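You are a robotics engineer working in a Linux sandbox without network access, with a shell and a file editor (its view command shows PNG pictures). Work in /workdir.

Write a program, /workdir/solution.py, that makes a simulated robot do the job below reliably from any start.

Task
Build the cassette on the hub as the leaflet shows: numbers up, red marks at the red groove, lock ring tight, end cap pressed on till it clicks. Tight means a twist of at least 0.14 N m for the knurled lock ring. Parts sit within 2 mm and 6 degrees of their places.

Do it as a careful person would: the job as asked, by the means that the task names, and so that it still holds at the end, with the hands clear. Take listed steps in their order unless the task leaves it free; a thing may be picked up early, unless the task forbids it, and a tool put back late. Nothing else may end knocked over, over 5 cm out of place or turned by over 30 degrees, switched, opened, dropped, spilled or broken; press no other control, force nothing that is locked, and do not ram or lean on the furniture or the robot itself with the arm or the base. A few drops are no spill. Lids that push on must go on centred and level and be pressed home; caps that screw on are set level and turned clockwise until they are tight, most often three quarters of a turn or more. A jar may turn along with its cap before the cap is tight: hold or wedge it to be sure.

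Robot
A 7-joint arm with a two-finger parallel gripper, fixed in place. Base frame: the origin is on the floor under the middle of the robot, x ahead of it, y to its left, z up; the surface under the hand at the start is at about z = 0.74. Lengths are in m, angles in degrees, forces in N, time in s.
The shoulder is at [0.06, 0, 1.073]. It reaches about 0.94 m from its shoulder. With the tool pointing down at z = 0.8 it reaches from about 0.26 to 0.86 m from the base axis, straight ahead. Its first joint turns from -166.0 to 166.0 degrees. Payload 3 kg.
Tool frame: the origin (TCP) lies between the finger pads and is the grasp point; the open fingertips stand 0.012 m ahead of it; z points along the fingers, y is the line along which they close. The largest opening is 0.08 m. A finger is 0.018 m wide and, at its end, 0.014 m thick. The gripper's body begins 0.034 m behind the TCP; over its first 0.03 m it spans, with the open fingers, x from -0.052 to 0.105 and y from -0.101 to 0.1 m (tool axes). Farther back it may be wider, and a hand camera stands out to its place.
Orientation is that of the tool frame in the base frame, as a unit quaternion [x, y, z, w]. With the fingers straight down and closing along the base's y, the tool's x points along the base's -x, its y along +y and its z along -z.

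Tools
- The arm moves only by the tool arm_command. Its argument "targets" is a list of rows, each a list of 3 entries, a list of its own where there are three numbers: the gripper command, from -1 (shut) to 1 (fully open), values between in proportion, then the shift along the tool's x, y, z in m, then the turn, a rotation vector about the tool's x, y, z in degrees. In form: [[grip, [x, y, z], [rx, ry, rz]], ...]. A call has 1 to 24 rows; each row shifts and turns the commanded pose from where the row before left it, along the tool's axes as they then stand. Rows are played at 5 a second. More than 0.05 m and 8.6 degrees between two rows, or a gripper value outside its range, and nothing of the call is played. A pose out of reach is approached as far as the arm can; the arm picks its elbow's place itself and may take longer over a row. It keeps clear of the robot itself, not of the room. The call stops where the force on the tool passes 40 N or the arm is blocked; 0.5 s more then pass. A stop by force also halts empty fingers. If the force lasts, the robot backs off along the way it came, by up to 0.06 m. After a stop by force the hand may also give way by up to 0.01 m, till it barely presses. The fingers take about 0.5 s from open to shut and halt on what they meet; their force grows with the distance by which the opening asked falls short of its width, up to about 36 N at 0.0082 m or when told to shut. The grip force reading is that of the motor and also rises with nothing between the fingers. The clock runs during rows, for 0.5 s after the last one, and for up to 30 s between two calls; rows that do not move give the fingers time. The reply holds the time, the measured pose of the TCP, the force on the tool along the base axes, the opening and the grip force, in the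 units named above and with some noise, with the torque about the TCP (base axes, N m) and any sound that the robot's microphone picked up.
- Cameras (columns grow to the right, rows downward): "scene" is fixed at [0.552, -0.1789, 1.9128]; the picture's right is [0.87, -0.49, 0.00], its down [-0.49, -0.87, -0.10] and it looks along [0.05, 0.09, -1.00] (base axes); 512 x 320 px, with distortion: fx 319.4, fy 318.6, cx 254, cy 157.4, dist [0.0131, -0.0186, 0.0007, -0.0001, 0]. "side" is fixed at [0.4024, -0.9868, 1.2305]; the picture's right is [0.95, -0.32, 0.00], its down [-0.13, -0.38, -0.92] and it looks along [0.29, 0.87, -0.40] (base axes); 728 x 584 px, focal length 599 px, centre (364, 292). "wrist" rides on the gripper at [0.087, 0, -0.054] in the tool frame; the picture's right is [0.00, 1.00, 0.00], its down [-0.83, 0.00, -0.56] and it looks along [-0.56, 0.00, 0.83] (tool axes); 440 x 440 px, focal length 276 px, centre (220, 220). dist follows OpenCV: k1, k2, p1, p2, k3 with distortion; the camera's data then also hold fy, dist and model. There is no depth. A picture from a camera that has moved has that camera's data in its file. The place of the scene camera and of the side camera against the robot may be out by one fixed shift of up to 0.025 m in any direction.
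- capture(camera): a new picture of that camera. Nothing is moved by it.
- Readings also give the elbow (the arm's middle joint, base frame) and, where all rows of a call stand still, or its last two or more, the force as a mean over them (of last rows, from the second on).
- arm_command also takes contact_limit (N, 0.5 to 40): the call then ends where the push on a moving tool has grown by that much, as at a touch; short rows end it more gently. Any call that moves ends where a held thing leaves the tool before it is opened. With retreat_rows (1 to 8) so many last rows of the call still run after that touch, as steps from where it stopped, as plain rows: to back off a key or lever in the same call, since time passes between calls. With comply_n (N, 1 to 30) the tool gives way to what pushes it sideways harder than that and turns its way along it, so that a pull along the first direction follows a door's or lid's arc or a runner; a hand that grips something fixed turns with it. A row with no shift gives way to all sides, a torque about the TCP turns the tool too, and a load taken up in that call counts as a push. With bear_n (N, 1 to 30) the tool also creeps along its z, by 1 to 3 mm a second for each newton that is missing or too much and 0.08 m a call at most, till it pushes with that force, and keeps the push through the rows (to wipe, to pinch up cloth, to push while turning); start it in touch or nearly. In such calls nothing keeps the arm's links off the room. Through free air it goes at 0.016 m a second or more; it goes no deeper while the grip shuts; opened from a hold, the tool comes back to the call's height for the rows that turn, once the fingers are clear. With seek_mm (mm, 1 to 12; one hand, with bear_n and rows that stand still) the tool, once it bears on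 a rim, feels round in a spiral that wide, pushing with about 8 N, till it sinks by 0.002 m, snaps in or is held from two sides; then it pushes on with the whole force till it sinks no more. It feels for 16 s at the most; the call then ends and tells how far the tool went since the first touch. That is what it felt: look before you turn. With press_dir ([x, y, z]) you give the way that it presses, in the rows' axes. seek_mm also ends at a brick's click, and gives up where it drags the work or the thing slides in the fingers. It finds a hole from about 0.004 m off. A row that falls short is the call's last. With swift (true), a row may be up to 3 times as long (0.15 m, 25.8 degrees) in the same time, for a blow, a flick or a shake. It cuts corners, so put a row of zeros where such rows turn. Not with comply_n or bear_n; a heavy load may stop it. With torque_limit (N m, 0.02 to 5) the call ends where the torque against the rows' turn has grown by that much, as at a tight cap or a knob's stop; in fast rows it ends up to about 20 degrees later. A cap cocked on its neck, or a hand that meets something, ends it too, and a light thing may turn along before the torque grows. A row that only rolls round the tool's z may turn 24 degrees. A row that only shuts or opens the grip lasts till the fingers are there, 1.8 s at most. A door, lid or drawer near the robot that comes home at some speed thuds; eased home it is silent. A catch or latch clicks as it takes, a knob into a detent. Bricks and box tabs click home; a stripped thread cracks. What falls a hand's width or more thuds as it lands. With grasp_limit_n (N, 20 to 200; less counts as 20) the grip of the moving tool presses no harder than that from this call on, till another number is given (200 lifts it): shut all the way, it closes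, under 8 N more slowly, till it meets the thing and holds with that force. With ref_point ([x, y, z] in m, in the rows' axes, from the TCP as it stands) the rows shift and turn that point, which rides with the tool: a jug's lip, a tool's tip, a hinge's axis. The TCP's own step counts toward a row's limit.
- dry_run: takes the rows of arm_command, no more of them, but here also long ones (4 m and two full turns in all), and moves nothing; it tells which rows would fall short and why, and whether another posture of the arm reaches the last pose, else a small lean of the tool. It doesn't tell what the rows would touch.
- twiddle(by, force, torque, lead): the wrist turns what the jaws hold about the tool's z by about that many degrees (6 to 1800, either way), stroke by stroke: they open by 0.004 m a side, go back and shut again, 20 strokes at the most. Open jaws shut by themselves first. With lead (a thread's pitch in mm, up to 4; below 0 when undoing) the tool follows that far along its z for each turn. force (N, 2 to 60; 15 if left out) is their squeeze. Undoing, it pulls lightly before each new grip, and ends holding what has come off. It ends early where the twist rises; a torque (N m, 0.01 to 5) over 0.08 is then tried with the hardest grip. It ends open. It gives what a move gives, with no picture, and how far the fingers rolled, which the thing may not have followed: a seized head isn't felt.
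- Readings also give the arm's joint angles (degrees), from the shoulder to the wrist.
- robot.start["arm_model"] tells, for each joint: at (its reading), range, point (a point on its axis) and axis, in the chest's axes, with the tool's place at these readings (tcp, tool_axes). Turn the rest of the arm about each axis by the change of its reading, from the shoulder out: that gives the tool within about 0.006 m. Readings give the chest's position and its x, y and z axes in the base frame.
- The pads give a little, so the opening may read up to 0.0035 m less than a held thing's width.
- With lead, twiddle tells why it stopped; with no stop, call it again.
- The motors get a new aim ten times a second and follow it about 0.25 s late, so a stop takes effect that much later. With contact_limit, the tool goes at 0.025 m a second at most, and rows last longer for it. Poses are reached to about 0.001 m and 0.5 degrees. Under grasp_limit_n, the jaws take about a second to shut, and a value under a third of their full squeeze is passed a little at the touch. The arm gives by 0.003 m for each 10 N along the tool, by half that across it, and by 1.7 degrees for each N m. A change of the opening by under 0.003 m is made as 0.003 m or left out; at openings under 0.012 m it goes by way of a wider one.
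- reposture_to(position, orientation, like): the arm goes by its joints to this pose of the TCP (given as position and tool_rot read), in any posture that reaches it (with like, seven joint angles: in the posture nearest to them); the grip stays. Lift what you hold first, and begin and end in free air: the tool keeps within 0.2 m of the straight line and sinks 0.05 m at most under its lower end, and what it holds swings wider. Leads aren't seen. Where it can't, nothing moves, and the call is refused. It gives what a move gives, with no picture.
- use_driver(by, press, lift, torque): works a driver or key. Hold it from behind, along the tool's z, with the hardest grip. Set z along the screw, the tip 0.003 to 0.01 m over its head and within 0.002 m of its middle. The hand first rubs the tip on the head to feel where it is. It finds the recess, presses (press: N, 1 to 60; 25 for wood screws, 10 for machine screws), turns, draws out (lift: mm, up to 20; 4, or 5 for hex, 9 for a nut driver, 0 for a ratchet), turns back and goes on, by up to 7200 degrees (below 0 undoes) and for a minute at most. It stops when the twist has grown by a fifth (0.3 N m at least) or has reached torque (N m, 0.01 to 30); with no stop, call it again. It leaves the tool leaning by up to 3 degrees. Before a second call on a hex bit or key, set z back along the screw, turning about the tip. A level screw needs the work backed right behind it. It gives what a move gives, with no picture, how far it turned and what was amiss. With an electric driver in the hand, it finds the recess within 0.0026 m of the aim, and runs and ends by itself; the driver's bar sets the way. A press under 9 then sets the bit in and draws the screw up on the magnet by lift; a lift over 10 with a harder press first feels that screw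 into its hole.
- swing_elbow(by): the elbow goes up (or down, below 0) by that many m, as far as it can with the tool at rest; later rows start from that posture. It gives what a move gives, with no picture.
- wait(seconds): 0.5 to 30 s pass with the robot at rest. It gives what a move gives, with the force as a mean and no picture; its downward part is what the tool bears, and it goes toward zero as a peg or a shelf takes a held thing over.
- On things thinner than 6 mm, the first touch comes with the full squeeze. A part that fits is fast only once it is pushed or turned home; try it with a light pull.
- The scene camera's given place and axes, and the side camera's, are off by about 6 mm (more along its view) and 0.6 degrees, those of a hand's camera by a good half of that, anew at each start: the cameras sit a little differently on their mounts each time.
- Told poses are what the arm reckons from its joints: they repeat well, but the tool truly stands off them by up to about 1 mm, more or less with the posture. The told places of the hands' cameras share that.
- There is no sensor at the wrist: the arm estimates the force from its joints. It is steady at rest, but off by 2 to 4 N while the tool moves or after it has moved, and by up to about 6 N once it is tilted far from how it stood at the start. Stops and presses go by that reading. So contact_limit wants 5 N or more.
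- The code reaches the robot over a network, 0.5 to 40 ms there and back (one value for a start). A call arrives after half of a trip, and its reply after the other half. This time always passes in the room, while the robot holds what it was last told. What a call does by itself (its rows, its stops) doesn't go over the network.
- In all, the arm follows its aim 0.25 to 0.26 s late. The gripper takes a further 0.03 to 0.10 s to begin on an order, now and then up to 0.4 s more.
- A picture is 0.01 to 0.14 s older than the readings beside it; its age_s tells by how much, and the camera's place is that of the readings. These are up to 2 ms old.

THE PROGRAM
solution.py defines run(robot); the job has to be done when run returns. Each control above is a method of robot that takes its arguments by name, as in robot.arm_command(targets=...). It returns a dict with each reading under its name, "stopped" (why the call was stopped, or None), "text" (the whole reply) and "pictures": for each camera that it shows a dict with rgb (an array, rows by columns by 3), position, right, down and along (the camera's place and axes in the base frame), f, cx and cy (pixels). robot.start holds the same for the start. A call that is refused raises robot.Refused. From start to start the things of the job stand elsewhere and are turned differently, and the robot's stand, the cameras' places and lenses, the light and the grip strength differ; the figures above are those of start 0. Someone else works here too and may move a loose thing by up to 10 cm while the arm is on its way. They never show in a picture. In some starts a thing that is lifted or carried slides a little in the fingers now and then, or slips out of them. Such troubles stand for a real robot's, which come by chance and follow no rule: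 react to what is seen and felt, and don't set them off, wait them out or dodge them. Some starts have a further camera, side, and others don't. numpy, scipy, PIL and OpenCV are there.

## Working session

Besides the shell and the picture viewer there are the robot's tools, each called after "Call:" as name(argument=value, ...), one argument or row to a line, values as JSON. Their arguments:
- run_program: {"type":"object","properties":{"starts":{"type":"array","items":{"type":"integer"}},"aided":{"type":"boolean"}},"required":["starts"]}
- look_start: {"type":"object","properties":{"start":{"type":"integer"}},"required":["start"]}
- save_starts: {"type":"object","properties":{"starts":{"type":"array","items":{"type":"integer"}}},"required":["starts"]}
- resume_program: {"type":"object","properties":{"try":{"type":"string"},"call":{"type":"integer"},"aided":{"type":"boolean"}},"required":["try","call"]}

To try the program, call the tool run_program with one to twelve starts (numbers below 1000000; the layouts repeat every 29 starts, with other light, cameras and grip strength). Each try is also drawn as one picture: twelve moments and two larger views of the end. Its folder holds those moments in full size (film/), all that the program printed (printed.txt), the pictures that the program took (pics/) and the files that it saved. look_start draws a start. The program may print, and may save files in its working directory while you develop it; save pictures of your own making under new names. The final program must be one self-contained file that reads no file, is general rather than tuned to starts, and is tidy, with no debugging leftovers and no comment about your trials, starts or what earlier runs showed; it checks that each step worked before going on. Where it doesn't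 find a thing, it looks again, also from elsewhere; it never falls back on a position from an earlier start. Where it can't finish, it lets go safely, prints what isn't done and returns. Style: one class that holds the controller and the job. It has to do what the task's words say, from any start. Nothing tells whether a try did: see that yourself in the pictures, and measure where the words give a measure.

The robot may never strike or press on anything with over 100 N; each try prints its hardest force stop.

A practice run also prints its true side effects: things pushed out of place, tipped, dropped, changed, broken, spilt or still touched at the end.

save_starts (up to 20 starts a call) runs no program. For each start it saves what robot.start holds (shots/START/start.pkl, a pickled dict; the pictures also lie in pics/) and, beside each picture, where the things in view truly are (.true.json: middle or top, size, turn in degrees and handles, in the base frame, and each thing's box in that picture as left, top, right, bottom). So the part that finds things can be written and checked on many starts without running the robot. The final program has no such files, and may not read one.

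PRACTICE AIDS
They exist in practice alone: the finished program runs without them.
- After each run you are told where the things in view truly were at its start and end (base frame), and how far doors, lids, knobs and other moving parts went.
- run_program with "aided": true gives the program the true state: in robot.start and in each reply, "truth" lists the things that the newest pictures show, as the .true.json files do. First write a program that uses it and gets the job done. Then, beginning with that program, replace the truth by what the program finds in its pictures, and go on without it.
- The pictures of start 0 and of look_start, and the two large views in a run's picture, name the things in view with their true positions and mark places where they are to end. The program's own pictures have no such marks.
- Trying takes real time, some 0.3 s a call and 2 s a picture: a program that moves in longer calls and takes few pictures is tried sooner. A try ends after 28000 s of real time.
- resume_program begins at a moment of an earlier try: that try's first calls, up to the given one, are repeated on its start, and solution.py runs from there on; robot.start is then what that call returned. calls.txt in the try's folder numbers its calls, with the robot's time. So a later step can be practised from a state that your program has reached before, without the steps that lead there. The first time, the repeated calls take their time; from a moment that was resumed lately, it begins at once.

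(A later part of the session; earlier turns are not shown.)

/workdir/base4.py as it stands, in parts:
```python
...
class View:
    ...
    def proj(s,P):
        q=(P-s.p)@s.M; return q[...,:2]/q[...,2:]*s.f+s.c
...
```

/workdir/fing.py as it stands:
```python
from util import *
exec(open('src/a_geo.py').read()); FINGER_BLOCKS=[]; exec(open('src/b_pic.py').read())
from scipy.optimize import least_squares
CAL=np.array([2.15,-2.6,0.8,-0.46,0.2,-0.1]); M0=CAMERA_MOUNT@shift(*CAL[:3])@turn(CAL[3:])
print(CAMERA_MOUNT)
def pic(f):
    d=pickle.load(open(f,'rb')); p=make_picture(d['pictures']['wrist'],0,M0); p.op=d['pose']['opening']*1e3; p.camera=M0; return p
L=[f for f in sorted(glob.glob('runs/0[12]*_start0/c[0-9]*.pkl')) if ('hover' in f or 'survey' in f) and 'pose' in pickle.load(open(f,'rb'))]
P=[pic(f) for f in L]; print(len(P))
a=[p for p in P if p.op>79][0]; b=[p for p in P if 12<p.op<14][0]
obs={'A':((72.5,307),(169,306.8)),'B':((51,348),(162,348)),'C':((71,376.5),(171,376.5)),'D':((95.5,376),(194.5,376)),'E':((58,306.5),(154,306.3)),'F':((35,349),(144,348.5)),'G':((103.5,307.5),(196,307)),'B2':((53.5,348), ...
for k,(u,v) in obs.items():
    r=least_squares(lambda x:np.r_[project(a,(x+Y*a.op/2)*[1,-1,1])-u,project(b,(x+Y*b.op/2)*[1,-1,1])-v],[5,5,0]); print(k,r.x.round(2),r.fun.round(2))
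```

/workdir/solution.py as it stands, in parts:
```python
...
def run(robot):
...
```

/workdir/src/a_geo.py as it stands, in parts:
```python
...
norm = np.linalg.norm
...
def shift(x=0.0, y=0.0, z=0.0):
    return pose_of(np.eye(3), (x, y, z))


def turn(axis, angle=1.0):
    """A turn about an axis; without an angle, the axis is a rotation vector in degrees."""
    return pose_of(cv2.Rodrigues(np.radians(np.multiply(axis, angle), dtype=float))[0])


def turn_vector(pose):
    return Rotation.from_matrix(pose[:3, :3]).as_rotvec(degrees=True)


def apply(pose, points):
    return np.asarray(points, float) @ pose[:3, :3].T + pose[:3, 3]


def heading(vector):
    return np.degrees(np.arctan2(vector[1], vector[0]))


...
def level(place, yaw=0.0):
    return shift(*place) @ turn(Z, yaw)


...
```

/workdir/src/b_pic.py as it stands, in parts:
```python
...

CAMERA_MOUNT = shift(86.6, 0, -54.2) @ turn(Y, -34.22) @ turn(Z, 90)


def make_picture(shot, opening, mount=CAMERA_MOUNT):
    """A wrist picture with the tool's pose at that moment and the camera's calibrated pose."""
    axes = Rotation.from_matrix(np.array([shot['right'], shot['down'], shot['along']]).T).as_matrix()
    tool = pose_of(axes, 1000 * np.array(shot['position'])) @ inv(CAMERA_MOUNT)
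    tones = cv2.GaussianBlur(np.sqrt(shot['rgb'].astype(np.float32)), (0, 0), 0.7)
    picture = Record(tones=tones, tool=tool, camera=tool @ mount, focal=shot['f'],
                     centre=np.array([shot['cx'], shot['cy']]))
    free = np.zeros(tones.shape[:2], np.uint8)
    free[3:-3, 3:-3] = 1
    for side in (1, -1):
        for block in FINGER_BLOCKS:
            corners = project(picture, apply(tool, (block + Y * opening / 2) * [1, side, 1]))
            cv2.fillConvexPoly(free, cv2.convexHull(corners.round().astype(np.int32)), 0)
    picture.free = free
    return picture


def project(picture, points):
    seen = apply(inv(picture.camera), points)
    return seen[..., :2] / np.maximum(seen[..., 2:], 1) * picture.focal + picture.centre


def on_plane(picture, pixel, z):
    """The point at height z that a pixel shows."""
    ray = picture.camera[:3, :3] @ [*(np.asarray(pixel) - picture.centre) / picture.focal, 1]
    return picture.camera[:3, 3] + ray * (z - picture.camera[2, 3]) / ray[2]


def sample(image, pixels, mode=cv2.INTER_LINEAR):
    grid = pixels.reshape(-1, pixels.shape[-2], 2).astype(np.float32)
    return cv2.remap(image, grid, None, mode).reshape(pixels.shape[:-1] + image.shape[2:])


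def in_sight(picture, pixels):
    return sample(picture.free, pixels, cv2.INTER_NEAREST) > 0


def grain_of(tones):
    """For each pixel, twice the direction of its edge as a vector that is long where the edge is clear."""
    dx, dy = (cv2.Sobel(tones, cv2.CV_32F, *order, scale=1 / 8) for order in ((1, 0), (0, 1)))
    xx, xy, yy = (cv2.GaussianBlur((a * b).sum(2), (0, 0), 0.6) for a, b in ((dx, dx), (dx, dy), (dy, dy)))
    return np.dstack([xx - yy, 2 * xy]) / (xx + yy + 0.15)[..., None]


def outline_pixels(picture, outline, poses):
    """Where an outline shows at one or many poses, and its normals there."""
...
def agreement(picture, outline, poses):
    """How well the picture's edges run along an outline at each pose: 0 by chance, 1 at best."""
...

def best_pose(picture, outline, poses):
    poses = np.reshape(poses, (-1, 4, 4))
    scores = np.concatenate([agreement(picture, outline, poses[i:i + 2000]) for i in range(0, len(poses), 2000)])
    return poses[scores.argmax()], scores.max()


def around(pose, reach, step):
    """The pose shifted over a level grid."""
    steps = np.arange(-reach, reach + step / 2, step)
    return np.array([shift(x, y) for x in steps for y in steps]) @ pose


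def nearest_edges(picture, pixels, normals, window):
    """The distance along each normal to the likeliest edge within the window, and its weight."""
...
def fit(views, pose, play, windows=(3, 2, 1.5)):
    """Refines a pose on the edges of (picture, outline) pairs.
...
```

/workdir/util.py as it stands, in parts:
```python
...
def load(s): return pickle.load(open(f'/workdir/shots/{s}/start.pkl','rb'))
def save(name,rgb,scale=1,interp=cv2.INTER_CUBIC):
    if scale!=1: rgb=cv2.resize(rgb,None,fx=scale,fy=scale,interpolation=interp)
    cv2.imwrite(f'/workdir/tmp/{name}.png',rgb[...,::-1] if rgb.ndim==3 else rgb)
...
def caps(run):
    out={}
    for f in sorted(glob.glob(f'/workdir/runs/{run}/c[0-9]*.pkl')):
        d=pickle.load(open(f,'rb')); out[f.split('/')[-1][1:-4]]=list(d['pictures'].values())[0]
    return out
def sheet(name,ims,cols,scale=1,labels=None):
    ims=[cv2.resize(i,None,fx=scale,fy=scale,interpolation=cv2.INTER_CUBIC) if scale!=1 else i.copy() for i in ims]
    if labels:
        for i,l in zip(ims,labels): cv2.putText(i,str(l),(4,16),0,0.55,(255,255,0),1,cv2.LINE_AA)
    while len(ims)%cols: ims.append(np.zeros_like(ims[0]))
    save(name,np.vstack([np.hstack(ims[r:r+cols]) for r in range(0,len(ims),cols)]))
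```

```bash
cd /workdir && cat >> fing.py <<'E'
def back(p,uv,x):
    ray=p.camera[:3,:3]@[*(np.array(uv)-p.centre)/p.focal,1]; q=p.camera[:3,3]+ray*(x-p.camera[0,3])/ray[0]; return q*[1,-1,1]-Y*p.op/2
segs=[[(8.7,2,9.8),(8.7,13,9.9)],[(8.66,8.8,8.5),(8.8,8.66,-4)],[(8.4,14.2,8.5),(8.4,14.3,-4)],[(8,7.45,-5.7),(-6.5,7.5,-5.7)],[(-8.4,6.5,-5.3),(-8.4,0.8,-5.3)],
 [back(b,(135,352),9),back(b,(100,391),10)],[back(b,(161,352),9.5),back(b,(122,402),10)],[back(b,(168,383),-8.5),back(b,(146,416),-10)]]
def outline(s,p):
    s=np.reshape(s,(2,3)); t=np.linspace(0,1,8)[:,None]; q=s[0]*(1-t)+s[1]*t+Y*p.op/2; d=np.tile((s[1]-s[0])/norm(s[1]-s[0]),(8,1))
    o=np.hstack([q,d]); return np.vstack([o,o*[1,-1,1,1,-1,1]])
out=[]
for s in segs:
    s0=np.ravel(s).astype(float); s=s0.copy()
    for w in (4,2,1.5):
        E=[]
        for p in P:
            _,px,n=outline_pixels(p,outline(s,p),np.eye(4)); g,wt=nearest_edges(p,px,n,w); E.append((px+n*g[:,None],n,wt))
        def res(s): return np.concatenate([((project(p,outline(s,p)[:,:3])-e[0])*e[1]).sum(1)*e[2] for p,e in zip(P,E)]+[(s-s0)*0.5])
        r=least_squares(res,s,loss='cauchy',f_scale=0.3); s=r.x
    out.append(s.round(2).tolist()); print(s.round(2),'rms',np.median(abs(r.fun)).round(2))
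print(out)
E
python3 fing.py | tail -9
```

```text
[ 8.69  2.    9.66  9.2  12.99  9.72] rms 0.23
[ 6.92  9.84  8.46  9.27  9.49 -3.95] rms 0.2
[ 8.39 14.31  8.5   8.75 14.08 -3.99] rms 0.23
[ 7.98  8.95 -4.46 -6.53  7.6  -5.51] rms 0.35
[-8.39  6.5  -5.47 -8.18  0.81 -5.43] rms 0.13
[  7.53  17.38  -6.56   7.37  22.83 -14.91] rms 0.39
[  9.13   8.74  -6.9    7.6   18.02 -20.44] rms 0.25
[ -9.15   8.36  -7.4  -10.08  13.78 -16.47] rms 0.03
[[8.69, 2.0, 9.66, 9.2, 12.99, 9.72], [6.92, 9.84, 8.46, 9.27, 9.49, -3.95], [8.39, 14.31, 8.5, 8.75, 14.08, -3.99], [7.98, 8.95, -4.46, -6.53, 7.6, -5.51], [-8.39, 6.5, -5.47, -8.18, 0.81, -5.43], [7.53, 17.38, -6.56, 7.37, 22.83, -14.91], [9.13, 8.74, -6.9, 7.6, 18.02, -20.44], [-9.15, 8.36, -7.4, -10.08, 13.78, -16.47]]
```

```bash
cd /workdir && cat > fing2.py <<'E'
exec(open('fing.py').read().split('out=[]')[0].replace('print(','(lambda *a:0)('))
s0=np.array(segs,float).ravel(); x=np.r_[np.zeros(6),s0]
def outl(s,p):
    s=np.reshape(s,(-1,2,3)); t=np.linspace(0,1,6)[None,:,None]; q=(s[:,:1]*(1-t)+s[:,1:]*t).reshape(-1,3)+Y*p.op/2; d=s[:,1]-s[:,0]; d=np.repeat(d/norm(d,axis=1)[:,None],6,0)
    o=np.hstack([q,d]); return np.vstack([o,o*[1,-1,1,1,-1,1]])
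def setc(x):
    M=M0@shift(*x[:3])@turn(x[3:6])
    for p in P: p.camera=M
for w in (4,2,1.5,1.5):
    E=[]; setc(x)
    for p in P:
        _,px,n=outline_pixels(p,outl(x[6:],p),np.eye(4)); g,wt=nearest_edges(p,px,n,w); E.append((px+n*g[:,None],n,wt))
    def res(x):
        setc(x); return np.concatenate([((project(p,outl(x[6:],p)[:,:3])-e[0])*e[1]).sum(1)*e[2] for p,e in zip(P,E)]+[(x[6:]-s0)*0.5,x[:6]*[.5,30,30,100,1,1]])
    r=least_squares(res,x,loss='soft_l1',f_scale=0.3); x=r.x
    F=r.fun[:len(P)*96].reshape(len(P),2,8,6)
    print(x[:6].round(2),np.median(abs(F),axis=(0,1,3)).round(2))
print(x[6:].reshape(-1,6).round(2).tolist())
for p,f in list(zip(P,F))[::5]: print(round(p.op,1),np.median(f,axis=2).round(1).ravel())
E
python3 fing2.py
```

```text
[-0.23  0.   -0.   -0.   -0.03  0.08] [0.23 0.13 0.18 0.12 0.12 0.15 0.14 0.15]
[-0.13  0.    0.   -0.   -0.08  0.1 ] [0.22 0.12 0.16 0.1  0.11 0.15 0.04 0.17]
[-0.22  0.    0.   -0.   -0.03  0.08] [0.21 0.11 0.22 0.11 0.11 0.17 0.15 0.14]
[-0.18  0.    0.   -0.   -0.05  0.09] [0.21 0.13 0.21 0.09 0.11 0.15 0.13 0.14]
[[8.8, 2.0, 9.6, 9.14, 13.0, 9.71], [8.7, 9.24, 8.51, 8.9, 9.2, -3.95], [8.63, 14.39, 8.44, 8.98, 14.35, -4.01], [7.99, 7.93, -5.64, -6.5, 7.92, -5.61], [-8.27, 6.49, -5.53, -8.04, 0.82, -5.5], [8.96, 16.38, -6.78, 9.91, 22.78, -17.88], [9.17, 8.59, -7.15, 9.98, 16.43, -20.4], [-9.22, 8.7, -7.12, -9.62, 13.9, -16.44]]
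79.9 [ 0.2 -0.2  0.2 -0.1 -0.   0.  -0.  -0.2  0.  -0.1  0.1 -0.  -0.5 -0.1  0.2  0.5]
12.8 [ 0.5 -0.1 -0.1  0.3  0.1  0.2  0.1  0.1 -0.1  0.   0.2  0.1  0.   0.1 -0.  -0.2]
12.6 [ 0.3  0.  -0.1  0.2  0.2  0.2  0.1  0.1 -0.2  0.1  0.2 -0.   0.2  0.2  0.1 -0.1]
52.0 [ 0.   0.1  0.3  0.2  0.3  0.1  0.1 -0.2  0.  -0.2 -0.  -0.2  0.1 -0.3  0.  -0.3]
52.0 [ 0.   0.1  0.3  0.2  0.3  0.   0.1 -0.2 -0.  -0.2 -0.1 -0.2  0.1 -0.2  0.1 -0.1]
9.9 [ 0.3  0.   0.1 -0.  -0.1 -0.  -0.1  0.   0.  -0.1 -0.2 -0.   0.2 -0.3  0.   0. ]
9.9 [ 0.2  0.   0.   0.  -0.1 -0.   0.   0.  -0.1 -0.1 -0.1  0.   0.1 -0.2  0.  -0. ]
9.5 [ 0.2 -0.3  0.1 -0.4 -0.3 -0.2 -0.1 -0.3 -0.1  0.2  0.2  0.2  0.2  0.1  0.1  0. ]
78.1 [-0.  -0.2  0.  -0.3 -0.1 -0.2  0.3 -0.2 -0.   0.2  0.  -0.1 -0.3  0.   0.1 -0. ]
52.4 [ 0.1 -0.1  0.1 -0.1  0.   0.1  0.2 -0.4  0.   0.2 -0.2 -0.   0.1 -0.2  0.4 -0.3]
```

```bash
cd /workdir && python3 - <<'E'
s=open('src/b_pic.py').read()
s=s.replace('''CAMERA_MOUNT = shift(86.6, 0, -54.2) @ turn(Y, -34.22) @ turn(Z, 90)
''','''CAMERA_MOUNT = shift(86.6, 0, -54.2) @ turn(Y, -34.22) @ turn(Z, 90)

# One finger in the tool's axes, with y counted from its pad: the blocks that hide the view, and its clear edges.
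FINGER_BLOCKS = [np.array([[x, y, z] for x in (-10, 10) for y in (-1.5, 15.5) for z in (-7, 12.5)]),
                 np.array([[x, y, z] for x in (-11, 11) for y, z in ((7, -5), (17, -5), (8, -34), (35, -34))])]
FINGER_EDGES = np.array([[8.8, 2.0, 9.6, 9.14, 13.0, 9.71], [8.7, 9.24, 8.51, 8.9, 9.2, -3.95],
                         [8.63, 14.39, 8.44, 8.98, 14.35, -4.01], [7.99, 7.93, -5.64, -6.5, 7.92, -5.61],
                         [-8.27, 6.49, -5.53, -8.04, 0.82, -5.5], [8.96, 16.38, -6.78, 9.91, 22.78, -17.88],
                         [9.17, 8.59, -7.15, 9.98, 16.43, -20.4], [-9.22, 8.7, -7.12, -9.62, 13.9, -16.44]])
''')
s=s.replace("picture = Record(tones=tones, tool=tool,","picture = Record(tones=tones, opening=opening, tool=tool,")
open('src/b_pic.py','w').write(s)
E
cat > src/c_out.py <<'E'


# ---------------------------------------------------------------- outlines: rows of a point and the edge's direction

def circle(radius, z=0.0, count=40, angles=None):
    a = np.radians(np.linspace(0, 360, count, endpoint=False) if angles is None else angles)
    return np.stack([radius * np.cos(a), radius * np.sin(a), 0 * a + z, -np.sin(a), np.cos(a), 0 * a], 1)


def segment(start, end, count):
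    way = np.subtract(end, start)
    return np.hstack([np.linspace(start, end, count), np.tile(way / norm(way), (count, 1))])


def turned(outline, angles):
    """Copies of an outline, turned about z by each of the angles."""
    return np.vstack([apply(turn(Z, a), np.reshape(outline, (-1, 3))).reshape(-1, 6) for a in angles])


def windows_outline(inner, outer, half_spoke):
    """The six windows between the spokes."""
    count = int((outer - inner) / 4) + 1
    sides = [segment((inner + 1.6, y, 0), (outer - 2, y, 0), count) for y in (half_spoke, -half_spoke)]
    arcs = [circle(inner, angles=(22, 30, 38)), circle(outer, angles=np.linspace(14, 46, 6))]
    return turned(np.vstack(sides + arcs), range(0, 360, 60))


def teeth_outline(teeth, tip):
    tooth = [[tip, 0, 0, 0, 1, 0], [tip - 1, 1.85, 0, -0.91, 0.41, 0], [tip - 1, -1.85, 0, 0.91, 0.41, 0],
             [tip - 4, 3.35, 0, -0.9, 0.44, 0], [tip - 4, -3.35, 0, 0.9, 0.44, 0],
             *circle(tip - 5.6, angles=[180 / teeth])]
    return turned(np.array(tooth), 90 + 360 * np.arange(teeth) / teeth)


def fingers_outline(opening):
    finger = np.vstack([segment(edge[:3], edge[3:], 6) for edge in FINGER_EDGES])
    finger[:, 1] += opening / 2
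    return np.vstack([finger, finger * [1, -1, 1, 1, -1, 1]])


def crossing(outline, eye, z):
    """Where the lines from an outline's points to the eye pass the height z."""
    points = outline[:, :3]
    return (points + (eye - points) * ((z - points[:, 2]) / (eye[2] - points[:, 2]))[:, None])[:, :2]


def hub_outline(picture, hub, part=None):
    """What shows of the hub's rim, shoulder and axle; through the bore alone where a part is over them."""
    eye = apply(inv(hub), picture.camera[:3, 3])
    low = np.vstack([circle(14.65, 0, 48), circle(16.15, 0, 48), circle(9.05, 2.2, 32)])
    for radius, z in [(9.7, 2.6)] + [(7.7, z) for z in np.linspace(2.8, 14.5, 8)]:
        low = low[(low[:, 2] > z - 0.5) | (norm(crossing(low, eye, z), axis=1) > radius)]
    chamfer = circle(7.3, 13.1, 24)
    edges = [low, circle(6.05, 14.8, 24), chamfer[norm(crossing(chamfer, eye, 14.8), axis=1) > 6.7]]
    if norm(eye[:2]) > 20:
        spread = np.degrees(np.arccos(7 / norm(eye[:2])))
        edges.append(turned(segment((7.3, 0, 5), (7.3, 0, 12.5), 5), heading(eye) + np.array([spread, -spread])))
    edges = np.vstack(edges)
    if part is not None:
        middle = apply(inv(hub), part[:3, 3])
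        for z in (middle[2], middle[2] - 2):
            edges = edges[(edges[:, 2] > z + 1) | (norm(crossing(edges, eye, z) - middle[:2], axis=1) < 16)]
    return edges


# ---------------------------------------------------------------- colours, from tones that are roots of the pixel values

def redness(tones):
    return (tones[..., 0] - tones[..., 1:].max(-1)) / (tones.mean(-1) + 2)


def blueness(tones):
    return (tones[..., 2] - tones[..., :2].max(-1)) / (tones.mean(-1) + 2)


def yellowness(tones):
    return (tones[..., :2].min(-1) - tones[..., 2]) / (tones.mean(-1) + 2)


def tones_at(picture, pose, points):
    return sample(picture.tones, project(picture, apply(pose, points)))
E
cat > src/e_find.py <<'E'


# ---------------------------------------------------------------- finding things

def calibrate(pictures):
    """The camera's true mount, from where the fingers show in pictures with different openings."""
    views = [(Record(**{**vars(p), 'camera': CAMERA_MOUNT, 'free': np.pad(p.free[6:-6, 6:-6] | 1, 6)}),
              fingers_outline(p.opening)) for p in pictures]
    tries = np.concatenate([around(shift(z=z), 8, 0.8) for z in np.arange(-8, 8.1, 0.8)])
    scores = np.mean([agreements(picture, outline, tries) for picture, outline in views], 0)
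    fingers = fit(views, tries[scores.argmax()], (5, 5, 5, 0.1, 0.1, 0.1))
    return inv(fingers) @ CAMERA_MOUNT, np.mean([agreement(*view, fingers) for view in views])


def candidates(picture, part, z, near, reach, count):
    """Level poses at height z where the part's rim matches best, found in a view from straight above."""
    scale = max(0.8, (picture.camera[2, 3] - z) / picture.focal * 0.8)
    steps = np.arange(-reach - part.radius, reach + part.radius, scale)
    grid = np.dstack(np.broadcast_arrays(near[0] + steps[None], near[1] + steps[:, None], z))
    pixels = project(picture, grid)
    grain = grain_of(sample(picture.tones, pixels)) * in_sight(picture, pixels)[..., None]
    half = int(part.radius / scale) + 2
    yaws = np.arange(8) * 45 / part.teeth if part.teeth else [0]
    scores = []
    for yaw in yaws:
        rim = turned(part.rim, [yaw])
        column, row = (rim[:, :2] / scale + half).round().astype(int).T
        kernel = np.zeros((2 * half + 1, 2 * half + 1, 2), np.float32)
        np.add.at(kernel, (row, column), np.stack([rim[:, 4] ** 2 - rim[:, 3] ** 2, -2 * rim[:, 3] * rim[:, 4]], 1))
        scores.append(sum(cv2.filter2D(grain[..., i], -1, kernel[..., i], borderType=cv2.BORDER_CONSTANT)
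                          for i in (0, 1)) / len(rim))
    best = np.max(scores, 0) * (norm(grid[..., :2] - near[:2], axis=2) < reach)
    peaks = np.argwhere((best == cv2.dilate(best, np.ones((11, 11)))) & (best > 0.12))
    peaks = sorted(map(tuple, peaks), key=lambda peak: -best[peak])[:count]
    return [level(grid[peak], yaws[np.argmax([score[peak] for score in scores])]) for peak in peaks]


def turn_to_mark(picture, part, pose):
    """Among the turns that map the rim onto itself, the one that also fits the spokes and the red mark."""
    angles = np.arange(part.teeth) * 360 / part.teeth if part.teeth else np.arange(0, 60, 1.5)
    poses = np.array([pose @ turn(Z, angle) for angle in angles])
    scores = agreement(picture, part.outline, poses)
    if part.teeth:
        spot = [[r, y, 0] for r in (19.3, 20.3) for y in (-0.5, 0.5)]
        scores += 3 * np.array([redness(tones_at(picture, each, spot)).mean() for each in poses])
    return poses[scores.argmax()]


def find(picture, part, z, near, reach):
    """Every (score, pose) at which the part shows lying level at about height z, the best first."""
    found = []
    for pose in candidates(picture, part, z, near, reach, part.count * 2 + 4):
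        pose = fit([(picture, part.rim)], pose, (3, 3, 1, 0.01, 0.01, 3 if part.teeth else 0.01), (2, 1.5))
        if not part.round:
            pose = fit([(picture, part.outline)], turn_to_mark(picture, part, pose), (2, 2, 1, 0.01, 0.01, 2), (1.5,))
        score = agreement(picture, part.outline, pose)
        if score > part.least and has_colour(picture, part, pose):
            found.append((score, pose))
    return sorted(found, key=lambda each: -each[0])
E
python3 - <<'E'
s=open('/workdir/src/b_pic.py').read()
s=s.replace('''def best_pose(picture, outline, poses):
    poses = np.reshape(poses, (-1, 4, 4))
    scores = np.concatenate([agreement(picture, outline, poses[i:i + 2000]) for i in range(0, len(poses), 2000)])
    return poses[scores.argmax()], scores.max()
''','''def agreements(picture, outline, poses):
    return np.concatenate([agreement(picture, outline, poses[i:i + 1000]) for i in range(0, len(poses), 1000)])


def best_pose(picture, outline, poses):
    poses = np.reshape(poses, (-1, 4, 4))
    return poses[agreements(picture, outline, poses).argmax()]
''')
open('/workdir/src/b_pic.py','w').write(s)
E
cat > tv1.py <<'E'
from util import *
import time
for f in 'a_geo b_pic c_out e_find'.split(): exec(open(f'src/{f}.py').read())
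def spr(n):
    pr=6.35/np.sin(np.pi/n); rim=teeth_outline(n,pr+2.1)
    return Record(name=f'{n}T',teeth=n,radius=pr+2.1,rim=rim,outline=np.vstack([rim,windows_outline(21.9,pr-9.7,3.8)]) if n>=18 else rim,round=False,count=1,least=0.1,z=766+2*(n==12),band=20)
def rnd(name,a,b,z,count=1):
    rim=np.vstack([circle(a),circle(b)]); return Record(name=name,teeth=0,radius=a,rim=rim,outline=rim,round=True,count=count,least=0.1,z=z,band=(a+b)/2)
g=circle(70.5,0,60)
parts=[Record(name='guard',teeth=0,radius=70.5,rim=g,outline=np.vstack([g,windows_outline(28.3,51.3,6.2)]),round=False,count=1,least=.1,z=766,band=60)]+[spr(n) for n in (32,29,26,23,20,18,16,14,12)]+[rnd('sp',21.5,17.8,766,7),rnd('ring',19.8,10.95,753.7),rnd('cap',10.2,7.2,761)]
has_colour=lambda *a:True
def survey(s):
    D=[pickle.load(open(f,'rb')) for f in sorted(glob.glob(f'runs/011_start{s}/c00*.pkl'))]
    P=[make_picture(d['pictures']['wrist'],d['pose']['opening']*1e3) for d in D]
    M,q=calibrate(P[:2]); E=inv(CAMERA_MOUNT)@M
    print(s,'cal',E[:3,3].round(2),turn_vector(E).round(2),round(q,2))
    return [make_picture(d['pictures']['wrist'],d['pose']['opening']*1e3,M) for d in D]
if __name__=='__main__':
  for s in range(12):
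    t=time.time(); P=survey(s); 
    if s in (0,5):
      for part in parts:
        L=[]
        for i,p in enumerate(P):
            for sc,x in find(p,part,part.z,on_plane(p,p.centre,part.z),340):
                c=tones_at(p,x,circle(part.band)[:,:3]); L.append((sc,i,x,np.median(c,0),np.median(tones_at(p,x,circle(part.band*.55)[:,:3]),0)))
        L.sort(key=lambda l:-l[0])
        print(' ',part.name,' | '.join('%.2f %d %s %.0f'%(sc,i,x[:3,3].round(0).astype(int),heading(x[:,0])%360)+(' %s %s'%(c.round(1),c2.round(1)) if part.round else '') for sc,i,x,c,c2 in L[:16 if part.count>1 else 3]))
      print(time.time()-t)
E
python3 tv1.py
```

```text
0 cal [ 2.25 -1.96  0.51] [-0.07  0.01  0.  ] 0.85
  guard 0.93 0 [692 265 765] 24 | 0.30 1 [689 256 766] 25 | 0.18 2 [ 486 -344  766] 48
  32T 0.75 1 [ 679 -314  767] 162 | 0.70 2 [ 678 -313  766] 162 | 0.26 1 [692 100 765] 290
  29T 0.74 1 [685 101 766] 225 | 0.70 0 [686 100 766] 225 | 0.38 1 [ 673 -311  766] 222
  26T 0.57 2 [ 736 -456  766] 217 | 0.32 1 [679  98 766] 168 | 0.23 1 [534  97 765] 153
  23T 0.80 1 [540 100 768] 150 | 0.79 0 [540  99 767] 150 | 0.18 2 [ 666 -330  766] 263
  20T 0.62 2 [ 620 -518  766] 257 | 0.25 0 [555 308 765] 210 | 0.25 0 [547  96 766] 28
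  18T 0.72 0 [551 308 766] 204 | 0.33 2 [ 617 -515  766] 260 | 0.24 1 [550  96 766] 23
  16T 0.73 1 [ 537 -310  768] 142 | 0.64 2 [ 536 -310  766] 142 | 0.33 1 [499 213 766] 190
  14T 0.77 1 [500 208 767] 189 | 0.73 0 [501 208 767] 189 | 0.40 1 [ 537 -306  766] 291
  12T 0.56 2 [ 575 -418  768] 177 | 0.40 1 [502 203 768] 127 | 0.35 0 [499 212 768] 217
  sp 0.92 2 [ 445 -317  766] 0 [8.1 7.5 6.9] [14.  13.7 13.1] | 0.90 2 [ 488 -460  766] 0 [8.9 8.2 7.5] [14.1 13.9 13.2] | 0.89 2 [ 510 -531  766] 0 [8.8 8.2 7.4] [13.9 13.6 13. ] | 0.88 2 [ 467 -388  766] 0 [9.  8.4 7.7] [14.4 14.1 13.4] | 0.88 0 [445 144 766] 0 [8.1 7.7 7.2] [14.2 13.9 13.2] | 0.88 1 [ 446 -318  766] 360 [8.8 8.3 7.8] [14.3 14.  13.4] | 0.88 1 [444 144 766] 0 [8.5 8.2 7.8] [14.3 14.1 13.4] | 0.87 1 [437  70 766] 0 [8.8 8.4 8. ] [14.4 14.2 13.5] | 0.86 0 [459 287 766] 0 [9.  8.5 8. ] [14.5 14.3 13.6] | 0.83 0 [438  69 766] 360 [8.5 8.  7.7] [14.2 13.9 13.3] | 0.77 1 [584 195 766] 360 [12.2 10.6  7.6] [14.1 13.8 13.2] | 0.74 0 [452 -46 766] 360 [ 8.6 10.3 11.9] [ 7.6 10.2 12.9] | 0.72 0 [585 195 766] 360 [10.9  9.4  7. ] [13.5 13.2 12.6] | 0.71 1 [ 638 -121  766] 360 [8.6 7.8 6.6] [10.1  9.9  9.4] | 0.70 0 [692 265 765] 360 [13.1 12.7 12.1] [14.  13.7 13.1] | 0.68 2 [448 -56 766] 0 [ 7.  9. 10.] [ 6.6  8.6 11.1]
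  ring 0.96 0 [453 -52 754] 0 [ 9.3 12.3 15.6] [2.9 5.3 7.4] | 0.93 2 [452 -49 754] 0 [ 7.   9.7 13. ] [3.  5.  6.4] | 0.90 1 [452 -51 754] 0 [ 6.8  9.4 12.7] [6.2 7.3 7.6]
  cap 0.92 2 [ 427 -160  761] 360 [12.6  7.8  7.2] [6.4 2.3 1.3] | 0.91 1 [ 427 -162  761] 360 [12.8  7.9  7.3] [6.4 2.7 1.2] | 0.77 0 [453 -47 761] 0 [3.1 5.7 7.8] [5.  6.  6.2]
20.943615198135376
1 cal [-5.14  1.23  7.68] [-0.01 -0.09 -0.15] 0.89
2 cal [-1.11 -2.99  0.65] [-0.06  0.09  0.18] 0.88
3 cal [-1.62  1.72  3.28] [-0.01 -0.    0.04] 0.84
4 cal [0.24 1.08 2.12] [-0.01  0.06  0.12] 0.81
5 cal [-3.06 -0.82  1.22] [-0.03 -0.11 -0.21] 0.87
  guard 0.94 1 [763 122 766] 24 | 0.93 0 [763 123 766] 24 | 0.19 0 [781 132 766] 58
  32T 0.77 1 [ 677 -390  768] 162 | 0.69 2 [ 676 -389  766] 162 | 0.27 1 [762 -40 765] 349
  29T 0.66 1 [756 -43 766] 224 | 0.37 1 [ 672 -386  768] 224 | 0.34 2 [ 669 -387  766] 221
  26T 0.56 2 [ 735 -533  766] 217 | 0.34 0 [611 -48 765] 215 | 0.33 1 [749 -45 767] 279
  23T 0.80 0 [610 -42 766] 149 | 0.77 1 [610 -43 766] 149 | 0.23 2 [ 731 -527  767] 225
  20T 0.62 2 [ 618 -594  766] 257 | 0.32 0 [610 -35 766] 45 | 0.27 1 [626 169 765] 322
  18T 0.74 1 [622 166 766] 204 | 0.72 0 [622 168 766] 204 | 0.34 1 [ 532 -391  766] 122
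  16T 0.72 1 [ 535 -387  767] 142 | 0.64 2 [ 534 -385  766] 142 | 0.33 0 [602 -29 766] 199
  14T 0.75 1 [571  66 767] 189 | 0.73 0 [571  68 767] 189 | 0.61 1 [ 537 -382  766] 165
  12T 0.56 2 [ 573 -494  768] 177 | 0.47 1 [ 534 -377  768] 247 | 0.39 1 [575  63 768] 182
  sp 0.92 1 [529 145 766] 0 [8.7 8.5 8. ] [14.7 14.8 14.2] | 0.92 2 [ 464 -463  766] 360 [9.4 9.1 8.4] [14.9 15.  14.4] | 0.92 0 [515   4 766] 360 [8.1 7.9 7.6] [14.1 14.1 13.5] | 0.92 2 [ 486 -534  766] 0 [9.2 8.8 8.1] [14.7 14.7 14.1] | 0.91 2 [ 443 -392  766] 360 [9.2 8.9 8.4] [15.  15.1 14.5] | 0.91 0 [529 147 766] 360 [7.5 7.2 6.7] [13.4 13.4 12.8] | 0.90 2 [ 506 -610  766] 0 [9.4 9.1 8.2] [14.5 14.5 13.9] | 0.90 2 [506 -72 766] 360 [7.6 7.5 7.1] [13.5 13.5 12.9] | 0.90 1 [515   2 766] 0 [9.  8.8 8.4] [14.8 14.8 14.2] | 0.89 1 [507 -72 766] 360 [8.7 8.5 8. ] [14.6 14.7 14.1] | 0.89 0 [507 -70 766] 360 [8.  7.9 7.6] [14.1 14.2 13.6] | 0.80 1 [ 517 -213  766] 0 [ 8.3 10.5 11.9] [ 7.8 10.4 13.3] | 0.80 0 [655  55 766] 0 [11.2 10.   7.3] [13.7 13.7 13.1] | 0.78 1 [655  52 766] 0 [11.9 10.6  7.9] [14.3 14.2 13.7] | 0.74 2 [ 515 -220  766] 360 [6.6 8.7 9.6] [ 5.6  7.7 10. ] | 0.66 1 [ 644 -262  766] 360 [8.7 8.4 7.1] [10.7 10.7 10.3]
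  ring 0.95 1 [ 519 -218  754] 0 [ 8.6 11.9 15.5] [5.6 7.4 8.4] | 0.85 2 [ 519 -216  753] 360 [ 5.8  8.5 11.6] [5.4 6.7 7.3] | 0.67 2 [ 441 -394  754] 360 [12.5 12.5 12. ] [15.  15.1 14.5]
  cap 0.92 1 [ 447 -191  761] 360 [13.3  9.3  8.8] [6.5 2.8 1.6] | 0.91 2 [ 446 -189  761] 360 [12.6  8.1  7.4] [6.7 3.6 2.7] | 0.84 1 [ 519 -215  761] 0 [5.5 7.5 8.8] [6.5 7.5 7.1]
20.09982919692993
6 cal [ 0.69 -0.73 10.49] [-0.05 -0.01 -0.02] 0.85
7 cal [ 1.38 -1.92  7.48] [-0.01 -0.02 -0.1 ] 0.85
8 cal [ 0.03  1.06 -6.67] [-0.01  0.11  0.26] 0.86
9 cal [-0.5   3.41  3.01] [-0.06  0.01  0.04] 0.89
10 cal [ 5.27 -2.35 -1.06] [-0.02 -0.03 -0.09] 0.87
11 cal [ 0.41  3.24 -2.09] [0.02 0.01 0.03] 0.86
```

```bash
cd /workdir && sed -i 's/np.concatenate(\[around(shift(z=z), 8, 0.8) for z in np.arange(-8, 8.1, 0.8)\])/CAMERA_MOUNT @ np.concatenate([around(shift(z=z), 10, 0.8) for z in range(-20, 21, 2)]) @ inv(CAMERA_MOUNT)/' src/e_find.py && cat > tv2.py <<'E'
from tv1 import *
import tv1
rim=np.vstack([circle(16.15),circle(14.65),circle(9.05)])
hubp=Record(name='hub',teeth=0,radius=16.2,rim=rim,outline=rim,round=True,count=4,least=.1,z=889.5)
ims=[]
for s in range(12):
    P=survey(s); L=[]
    for i,p in enumerate(P):
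        for sc,x in find(p,hubp,889.5,on_plane(p,p.centre,889.5),240):
            b=blueness(tones_at(p,x,circle(42,-141)[:,:3])); L.append((sc,i,x,(b>0.08).mean(),np.percentile(b,70)))
    L.sort(key=lambda l:-l[0]-l[3])
    print('  ',' | '.join('%.2f %d %s %.2f %.2f'%(sc,i,x[:3,3].round(0).astype(int),b,bb) for sc,i,x,b,bb in L[:4]))
    h=L[0][2][:2,3]; T=json.load(open(f'shots/{s}/pics/000_scene.true.json'))['things']
    d=sorted((round(norm(np.array(t['centre'][:2])*1e3-h)),t['name'][:12]) for t in T)[:5]
    for part in parts[-2:]:
        c=[(sc,x) for p in P for sc,x in find(p,part,part.z,h,300) if (blueness if part.name=='ring' else redness)(tones_at(p,x,circle(part.band)[:,:3])).mean()>0.15]
        x=max(c,key=lambda c:c[0])[1]; d.append((part.name,(x[:2,3]-h).round().tolist()))
    print('  ',d)
c=load(0)['pictures']['side']; uv=proj(c,[0.6007,-0.1002,0.82]).round().astype(int); 
c=caps('023_start0')['002_ringdone']; im=np.hstack([cv2.resize(k['rgb'][uv[1]-70:uv[1]+70,uv[0]-70:uv[0]+70],None,fx=5,fy=5,interpolation=cv2.INTER_CUBIC) for k in (load(0)['pictures']['side'],c)])
im=((im/255.)**0.6*255).astype(np.uint8)
for z in (0.74,0.76,0.78,0.80,0.82,0.85,0.89):
    for r in (-0.06,-.04,-.02,0,.02,.04,.06):
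        q=(proj(c,np.array([0.6007,-0.1002,z])+r*c['right'])-uv+70+.5)*5-.5; cv2.circle(im,tuple(q.round().astype(int)),2,(255,255,0),-1)
save('hubside',im)
E
python3 tv2.py
```

```text
0 cal [ 2.24 -1.96  0.51] [-0.07  0.01  0.  ] 0.85
   0.74 1 [ 599 -102  889] 0.70 0.12 | 0.86 2 [ 429 -312  890] 0.00 -0.08 | 0.82 2 [ 460 -411  889] 0.00 -0.11 | 0.82 2 [ 475 -460  889] 0.00 -0.19
   [(212, 'twenty-three'), (216, 'sixteen toot'), (224, 'twenty-nine '), (227, 'thirty-two t'), (236, 'black spacer'), ('ring', [-147.0, 50.0]), ('cap', [-173.0, -59.0])]
1 cal [-5.14  1.23  7.68] [-0.01 -0.09 -0.15] 0.89
   0.73 1 [599   1 889] 0.35 0.08 | 0.84 1 [ 522 -110  890] 0.00 -0.12 | 0.84 2 [ 477 -339  890] 0.00 -0.13 | 0.84 2 [ 479 -288  890] 0.00 -0.13
   [(150, 'black spacer'), (156, 'sixteen toot'), (160, 'black spacer'), (184, 'twenty-three'), (220, 'black spacer'), ('ring', [-208.0, 44.0]), ('cap', [-166.0, -18.0])]
2 cal [-1.12 -2.99  0.65] [-0.07  0.09  0.18] 0.88
   0.73 1 [599   1 889] 0.72 0.14 | 0.87 2 [ 431 -302  890] 0.00 -0.07 | 0.84 0 [461 192 890] 0.00 -0.17 | 0.80 2 [ 421 -252  890] 0.00 -0.06
   [(161, 'twenty-three'), (167, 'black spacer'), (180, 'sixteen toot'), (187, 'thirty-two t'), (217, 'twenty-nine '), ('ring', [-206.0, 11.0]), ('cap', [-104.0, 27.0])]
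3 cal [-1.62  1.73  3.28] [-0.01 -0.01  0.04] 0.84
   0.75 2 [ 602 -198  890] 0.80 0.14 | 0.64 1 [ 602 -200  889] 0.70 0.12 | 0.77 2 [ 481 -158  890] 0.15 -0.09 | 0.89 2 [ 466 -337  890] 0.00 -0.09
   [(135, 'black spacer'), (150, 'twenty-three'), (182, 'sixteen toot'), (188, 'black spacer'), (200, 'black spacer'), ('ring', [-85.0, 35.0]), ('cap', [-58.0, -64.0])]
4 cal [0.24 1.09 2.12] [-0.01  0.06  0.12] 0.81
   0.64 1 [ 600 -150  889] 0.70 0.12 | 0.84 2 [ 469 -331  890] 0.00 -0.10 | 0.82 0 [437 167 890] 0.00 -0.21 | 0.81 2 [ 497 -483  889] 0.00 -0.10
   [(138, 'black spacer'), (157, 'twenty-three'), (198, 'sixteen toot'), (204, 'black spacer'), (219, 'black spacer'), ('ring', [-241.0, -6.0]), ('cap', [-3.0, -70.0])]
5 cal [-3.06 -0.82  1.22] [-0.03 -0.11 -0.21] 0.87
   0.69 2 [ 600 -198  889] 0.80 0.16 | 0.68 1 [ 600 -202  890] 0.72 0.14 | 0.86 2 [ 457 -464  889] 0.00 -0.20 | 0.85 2 [ 427 -364  890] 0.00 -0.08
   [(157, 'black spacer'), (157, 'twenty-three'), (198, 'sixteen toot'), (207, 'thirty-two t'), (219, 'black spacer'), ('ring', [-81.0, -20.0]), ('cap', [-153.0, 8.0])]
6 cal [ 0.7  -0.73 10.49] [-0.05 -0.01 -0.03] 0.85
   0.77 2 [ 599 -197  890] 0.75 0.14 | 0.69 1 [ 598 -200  889] 0.70 0.12 | 0.86 0 [469 191 890] 0.00 -0.13 | 0.86 2 [ 473 -313  889] 0.00 -0.09
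   [(152, 'black spacer'), (158, 'sixteen toot'), (198, 'twenty-three'), (202, 'black spacer'), (222, 'black spacer'), ('ring', [-115.0, 28.0]), ('cap', [-173.0, 47.0])]
7 cal [ 1.38 -1.92  7.48] [-0.01 -0.02 -0.1 ] 0.85
   0.66 1 [650  -1 889] 0.75 0.14 | 0.86 2 [ 483 -317  889] 0.00 -0.09 | 0.85 0 [495 226 889] 0.00 -0.09 | 0.82 2 [ 486 -266  889] 0.00 -0.09
   [(197, 'sixteen toot'), (202, 'twenty-three'), (209, 'black spacer'), (212, 'black spacer'), (236, 'twenty-nine '), ('ring', [-71.0, 63.0]), ('cap', [-169.0, -103.0])]
8 cal [ 0.03  1.05 -6.67] [-0.01  0.11  0.26] 0.86
   0.78 1 [599 -50 890] 0.68 0.11 | 0.88 2 [ 485 -299  890] 0.00 -0.10 | 0.88 2 [ 491 -403  890] 0.00 -0.10 | 0.87 2 [ 483 -247  890] 0.00 -0.10
   [(136, 'black spacer'), (170, 'twenty-three'), (190, 'sixteen toot'), (191, 'black spacer'), (207, 'black spacer'), ('ring', [-92.0, -27.0]), ('cap', [-217.0, 11.0])]
9 cal [-0.5   3.41  3.01] [-0.06  0.02  0.04] 0.89
   0.72 1 [598   0 889] 0.70 0.14 | 0.57 1 [523 -16 889] 0.38 0.11 | 0.87 2 [ 459 -329  890] 0.00 -0.07 | 0.86 2 [ 456 -278  890] 0.00 -0.07
   [(132, 'sixteen toot'), (143, 'black spacer'), (170, 'black spacer'), (183, 'twenty-three'), (195, 'thirty-two t'), ('ring', [-66.0, 6.0]), ('cap', [89.0, 55.0])]
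10 cal [ 5.27 -2.35 -1.06] [-0.02 -0.03 -0.1 ] 0.87
   0.77 1 [601 -50 890] 0.47 0.09 | 0.83 2 [ 407 -329  890] 0.00 -0.29 | 0.82 2 [ 448 -424  889] 0.00 -0.29 | 0.81 2 [ 387 -282  890] 0.00 -0.29
   [(193, 'thirty-two t'), (214, 'twenty-nine '), (219, 'twenty-three'), (243, 'sixteen toot'), (253, 'black spacer'), ('ring', [-103.0, 50.0]), ('cap', [-59.0, -44.0])]
11 cal [ 0.41  3.25 -2.09] [0.02 0.01 0.03] 0.86
   0.57 1 [702   2 889] 0.78 0.17 | 0.90 0 [577 300 889] 0.00 -0.07 | 0.89 2 [ 543 -266  889] 0.00 -0.08 | 0.89 2 [ 551 -317  889] 0.00 -0.07
   [(148, 'black spacer'), (148, 'twenty-three'), (185, 'sixteen toot'), (208, 'black spacer'), (209, 'black spacer'), ('ring', [-99.0, -38.0]), ('cap', [-196.0, 57.0])]
```

View /workdir/tmp/hubside.png

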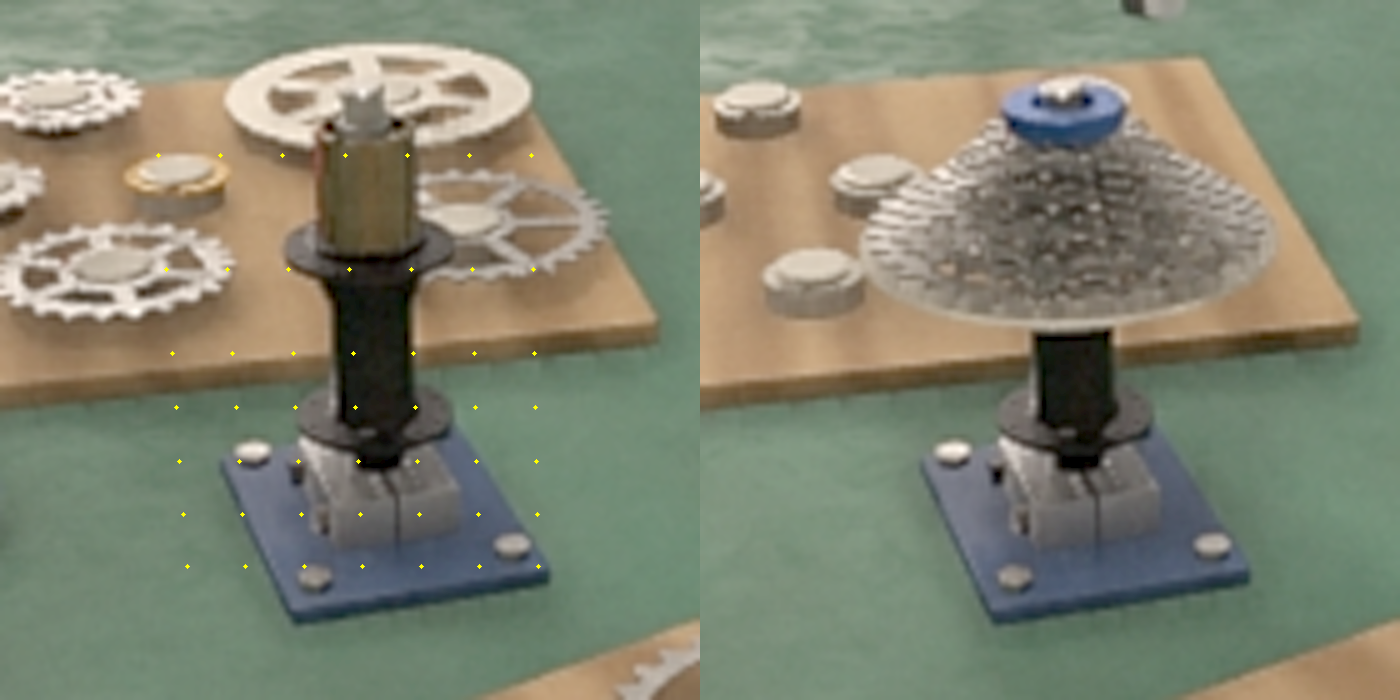

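```bash
cd /workdir && for r in 019 020 021; do echo "== $r"; python3 - <<E
s=open('runs/${r}_start0/solution.py').read(); i=s.rfind('def run('); print(s[i:][:1500])
E
ls runs/${r}_start0 | grep pkl | tr '\n' ' ' | cut -c1-700; done; echo; for r in 016 017 018; do ls runs/${r}_start0 | grep after | tr '\n' ' '; echo; done
```

```text
== 019
def run(robot):
    b=C(robot); b.model=MODEL; m=model(20); M=rz(np.radians(257)); q=np.r_[0.624,-0.5194,0.7655]; COR=[-0.009,0,0.012]; da=240
    def pose(M,q,rc,d,tilt=32):
        a=np.radians(yaw_of(M)+da); R=ori(np.degrees(a),tilt)
        return q+rz(a)@[rc*1e-3,0,-d*1e-3]-R.apply(COR),R
    def see(tag):
        v=b.view(tag); tp,tR=tool_of(v); M2,q2=fit6q(v,m,M,q); M2,q2=fit6q(v,m,M2,q2)
        print('  ',tag,'corner',((tp+tR.apply(COR)-q2)@M2@rz(np.radians(da))*1e3).round(2),'part',((q2-q)*1e3).round(1),tilt_of(M2),'F',b.rep['ft_force'][2],'op',b.rep['opening']); return tR.inv().as_matrix()@M2,tR.inv().apply(q2-tp)
    p,R=pose(M,q,23.5,-20); b.go([b.cp[0],b.cp[1],0.97],b.cR); b.rep_to(np.r_[p[:2],0.95],R); b.grip(0.010,3)
    b.go(*pose(M,q,24.3,-4),step=0.02)
    v=b.view('hover'); M,q=fit6q(v,m,M,q); M,q=fit6q(v,m,M,q)
    through(b,[pose(M,q,24.3,3)]); see('down'); b.grip(0.003,4); Rp,pp=see('closed')
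    b.go(b.cp+[0,0,0.008],b.cR,step=0.002); b.go([b.cp[0],b.cp[1],0.97],b.cR,step=0.02)
    c,Rp,pp=over(b,m,Rp,pp,180,'20',0.0155); ud=180+da; u=rz(np.radians(ud))
    for ex,ey in ((0,0),(0,0.6),(0,-0.6),(0.6,0),(-0.6,0),(0,1.0),(0,-1.0)):
        print('err',ex,ey)
        T=lambda *a:tool_for(c+u@[ex*1e-3,ey*1e-3,0],180,Rp,pp,ud,*a)
        through(b,[T(1.2,5,5),T(1.2,5,2.2),T(-0.7,5,2.0)]); measure(b,m,Rp,pp,'push')
        through(b,[T(-0.6,0,-0.7),T(-0.2,0,-1.5)]); M,q,c2,Rp2,pp2=measure(b,m,Rp,pp,'in')
        if b.rep['opening']<0.005: break
        throug
c000_hover.pkl c001_down.pkl c002_closed.pkl c003_above20.pkl c004_low20.pkl c005_push.pkl c006_in.pkl c007_low.pkl c008_push.pkl c009_in.pkl c010_low.pkl c011_push.pkl c012_in.pkl c013_low.pkl c014_push.pkl c015_in.pkl c016_low.pkl c017_push.pkl c018_in.pkl c019_low.pkl 
== 020
def run(robot):
    b=C(robot); b.model=MODEL; b.g=-0.7
    spacer(b,4)
    small(b,18,(0.552,0.312),205,range(15,360,30),0.005,0.009,0.08); spacer(b,5)
    small(b,16,(0.538,-0.309),142,range(0,360,20),0.004,0.007,0.078); spacer(b,6)
    small(b,14,(0.501,0.211),190,range(0,360,20),0.0025,0.005,0.07)
    small(b,12,(0.577,-0.418),177,range(0,360,20),0.002,0.004,0.062,end=0.5,up=2.3)
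    b.cap('end','side'); b.cap('end','scene')
    for t in b.r.capture(camera='wrist')['truth']: print(t['name'],t['centre'],t['size'],t['foot_top_z'])

c000_hoverring.pkl c001_downring.pkl c002_closedring.pkl c003_abovesp4.pkl c004_lowsp4.pkl c005_insp4.pkl c006_aftersp4.pkl c007_hover18.pkl c008_down18.pkl c009_closed18.pkl c010_above18.pkl c011_low18.pkl c012_push18.pkl c013_in18.pkl c014_after18.pkl c015_hoverring.pkl c016_downring.pkl c017_closedring.pkl c018_abovesp5.pkl c019_lowsp5.pkl c020_insp5.pkl c021_aftersp5.pkl c022_hover16.pkl c023_down16.pkl c024_closed16.pkl c025_above16.pkl c026_low16.pkl c027_push16.pkl c028_in16.pkl c029_after16.pkl c030_hoverring.pkl c031_downring.pkl c032_closedring.pkl c033_abovesp6.pkl c034_lowsp6.pkl c035_insp6.pkl c036_aftersp6.pkl c037_hover14.pkl c038_down14.pkl c039_closed14.pkl c040_above14.pkl 
== 021
def run(robot):
    b=C(robot); b.model=MODEL; b.g=0.3
    small(b,14,(0.501,0.211),190,range(10,360,20),0.003,0.006,0.07)
    small(b,12,(0.577,-0.418),177,range(10,360,20),0.0025,0.005,0.062,end=1.3,up=2.3)
    m=circles(19.3,10.5); pp=upright(b,m,(0.454,-0.049,0.7535),0,0.005,0.052,'ring')
    R=ori(45,0); at=lambda z:HUB+[0,0,z*1e-3]-R.apply(pp)
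    b.rep_to(at(60),R); b.go(at(32),R); b.view('ringhi'); b.go(at(17),R,step=0.004); b.view('ringlo'); say(b,'lo')
    b.go(at(9),R,step=0.001,contact_limit=5); say(b,'touch'); b.view('ringtouch'); b.cap('ringtouch','side')
    for i in range(3):
        b.take(robot.twiddle(by=360,lead=1.0,torque=0.2,force=20)); say(b,'tw'); b.view('tw')
        print([(t['centre'],t['yaw'],t['tilt']) for t in b.rep['truth'] if 'lock' in t['name']] if 'truth' in b.rep else [(t['centre'],t['yaw'],t['tilt']) for t in robot.capture(camera='wrist')['truth'] if 'lock' in t['name']])

c000_hover14.pkl c001_down14.pkl c002_closed14.pkl c003_above14.pkl c004_low14.pkl c005_push14.pkl c006_in14.pkl c007_after14.pkl c008_hover12.pkl c009_down12.pkl c010_closed12.pkl c011_above12.pkl c012_low12.pkl c013_push12.pkl c014_in12.pkl c015_after12.pkl c016_hoverring.pkl c017_closedring.pkl c018_ringhi.pkl c019_ringlo.pkl c020_ringtouch.pkl c021_ringtouch.pkl c022_tw.pkl c023_tw.pkl c024_tw.pkl 
```

```bash
cd /workdir && ls runs/01[3-8]_start0/*after*.pkl | tr '\n' ' '; cat > t.py <<'E'
from util import *
F=[f for f in sorted(glob.glob('runs/01[45]_start0/*after*.pkl')+glob.glob('runs/02[01]_start0/*after*.pkl'))]
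F=[f for f in F if 'wrist' in pickle.load(open(f,'rb'))['pictures']]
F=F[-15:]+glob.glob('runs/021_start0/*ringhi*')+glob.glob('runs/021_start0/*ringlo*')+glob.glob('runs/023_start0/*c001*')+glob.glob('runs/023_start0/*caphi*')+glob.glob('runs/023_start0/*caplo*')
sheet('aft',[pickle.load(open(f,'rb'))['pictures']['wrist']['rgb'][60:400,50:390] for f in F],5,0.9,[f.split('/')[1][:3]+f.split('_')[-1][:-4] for f in F])
E
python3 t.py
```

```text
runs/013_start0/c008_afterguard.pkl runs/013_start0/c009_afterguard.pkl runs/013_start0/c019_aftershim.pkl runs/013_start0/c020_aftershim.pkl runs/013_start0/c035_after32.pkl runs/013_start0/c036_after32.pkl runs/013_start0/c048_aftersp.pkl runs/013_start0/c049_aftersp.pkl runs/013_start0/c064_after29.pkl runs/013_start0/c065_after29.pkl runs/014_start0/c007_afterguard.pkl runs/014_start0/c014_aftershim.pkl runs/014_start0/c023_after32.pkl runs/014_start0/c030_aftersp0.pkl runs/014_start0/c039_after29.pkl runs/014_start0/c046_aftersp1.pkl runs/014_start0/c055_after26.pkl runs/014_start0/c062_aftersp2.pkl runs/014_start0/c071_after23.pkl runs/014_start0/c078_aftersp3.pkl runs/015_start0/c006_aftersp1.pkl runs/015_start0/c015_after26.pkl runs/015_start0/c022_aftersp2.pkl runs/015_start0/c031_after23.pkl runs/015_start0/c038_aftersp3.pkl runs/015_start0/c047_after20.pkl 
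```

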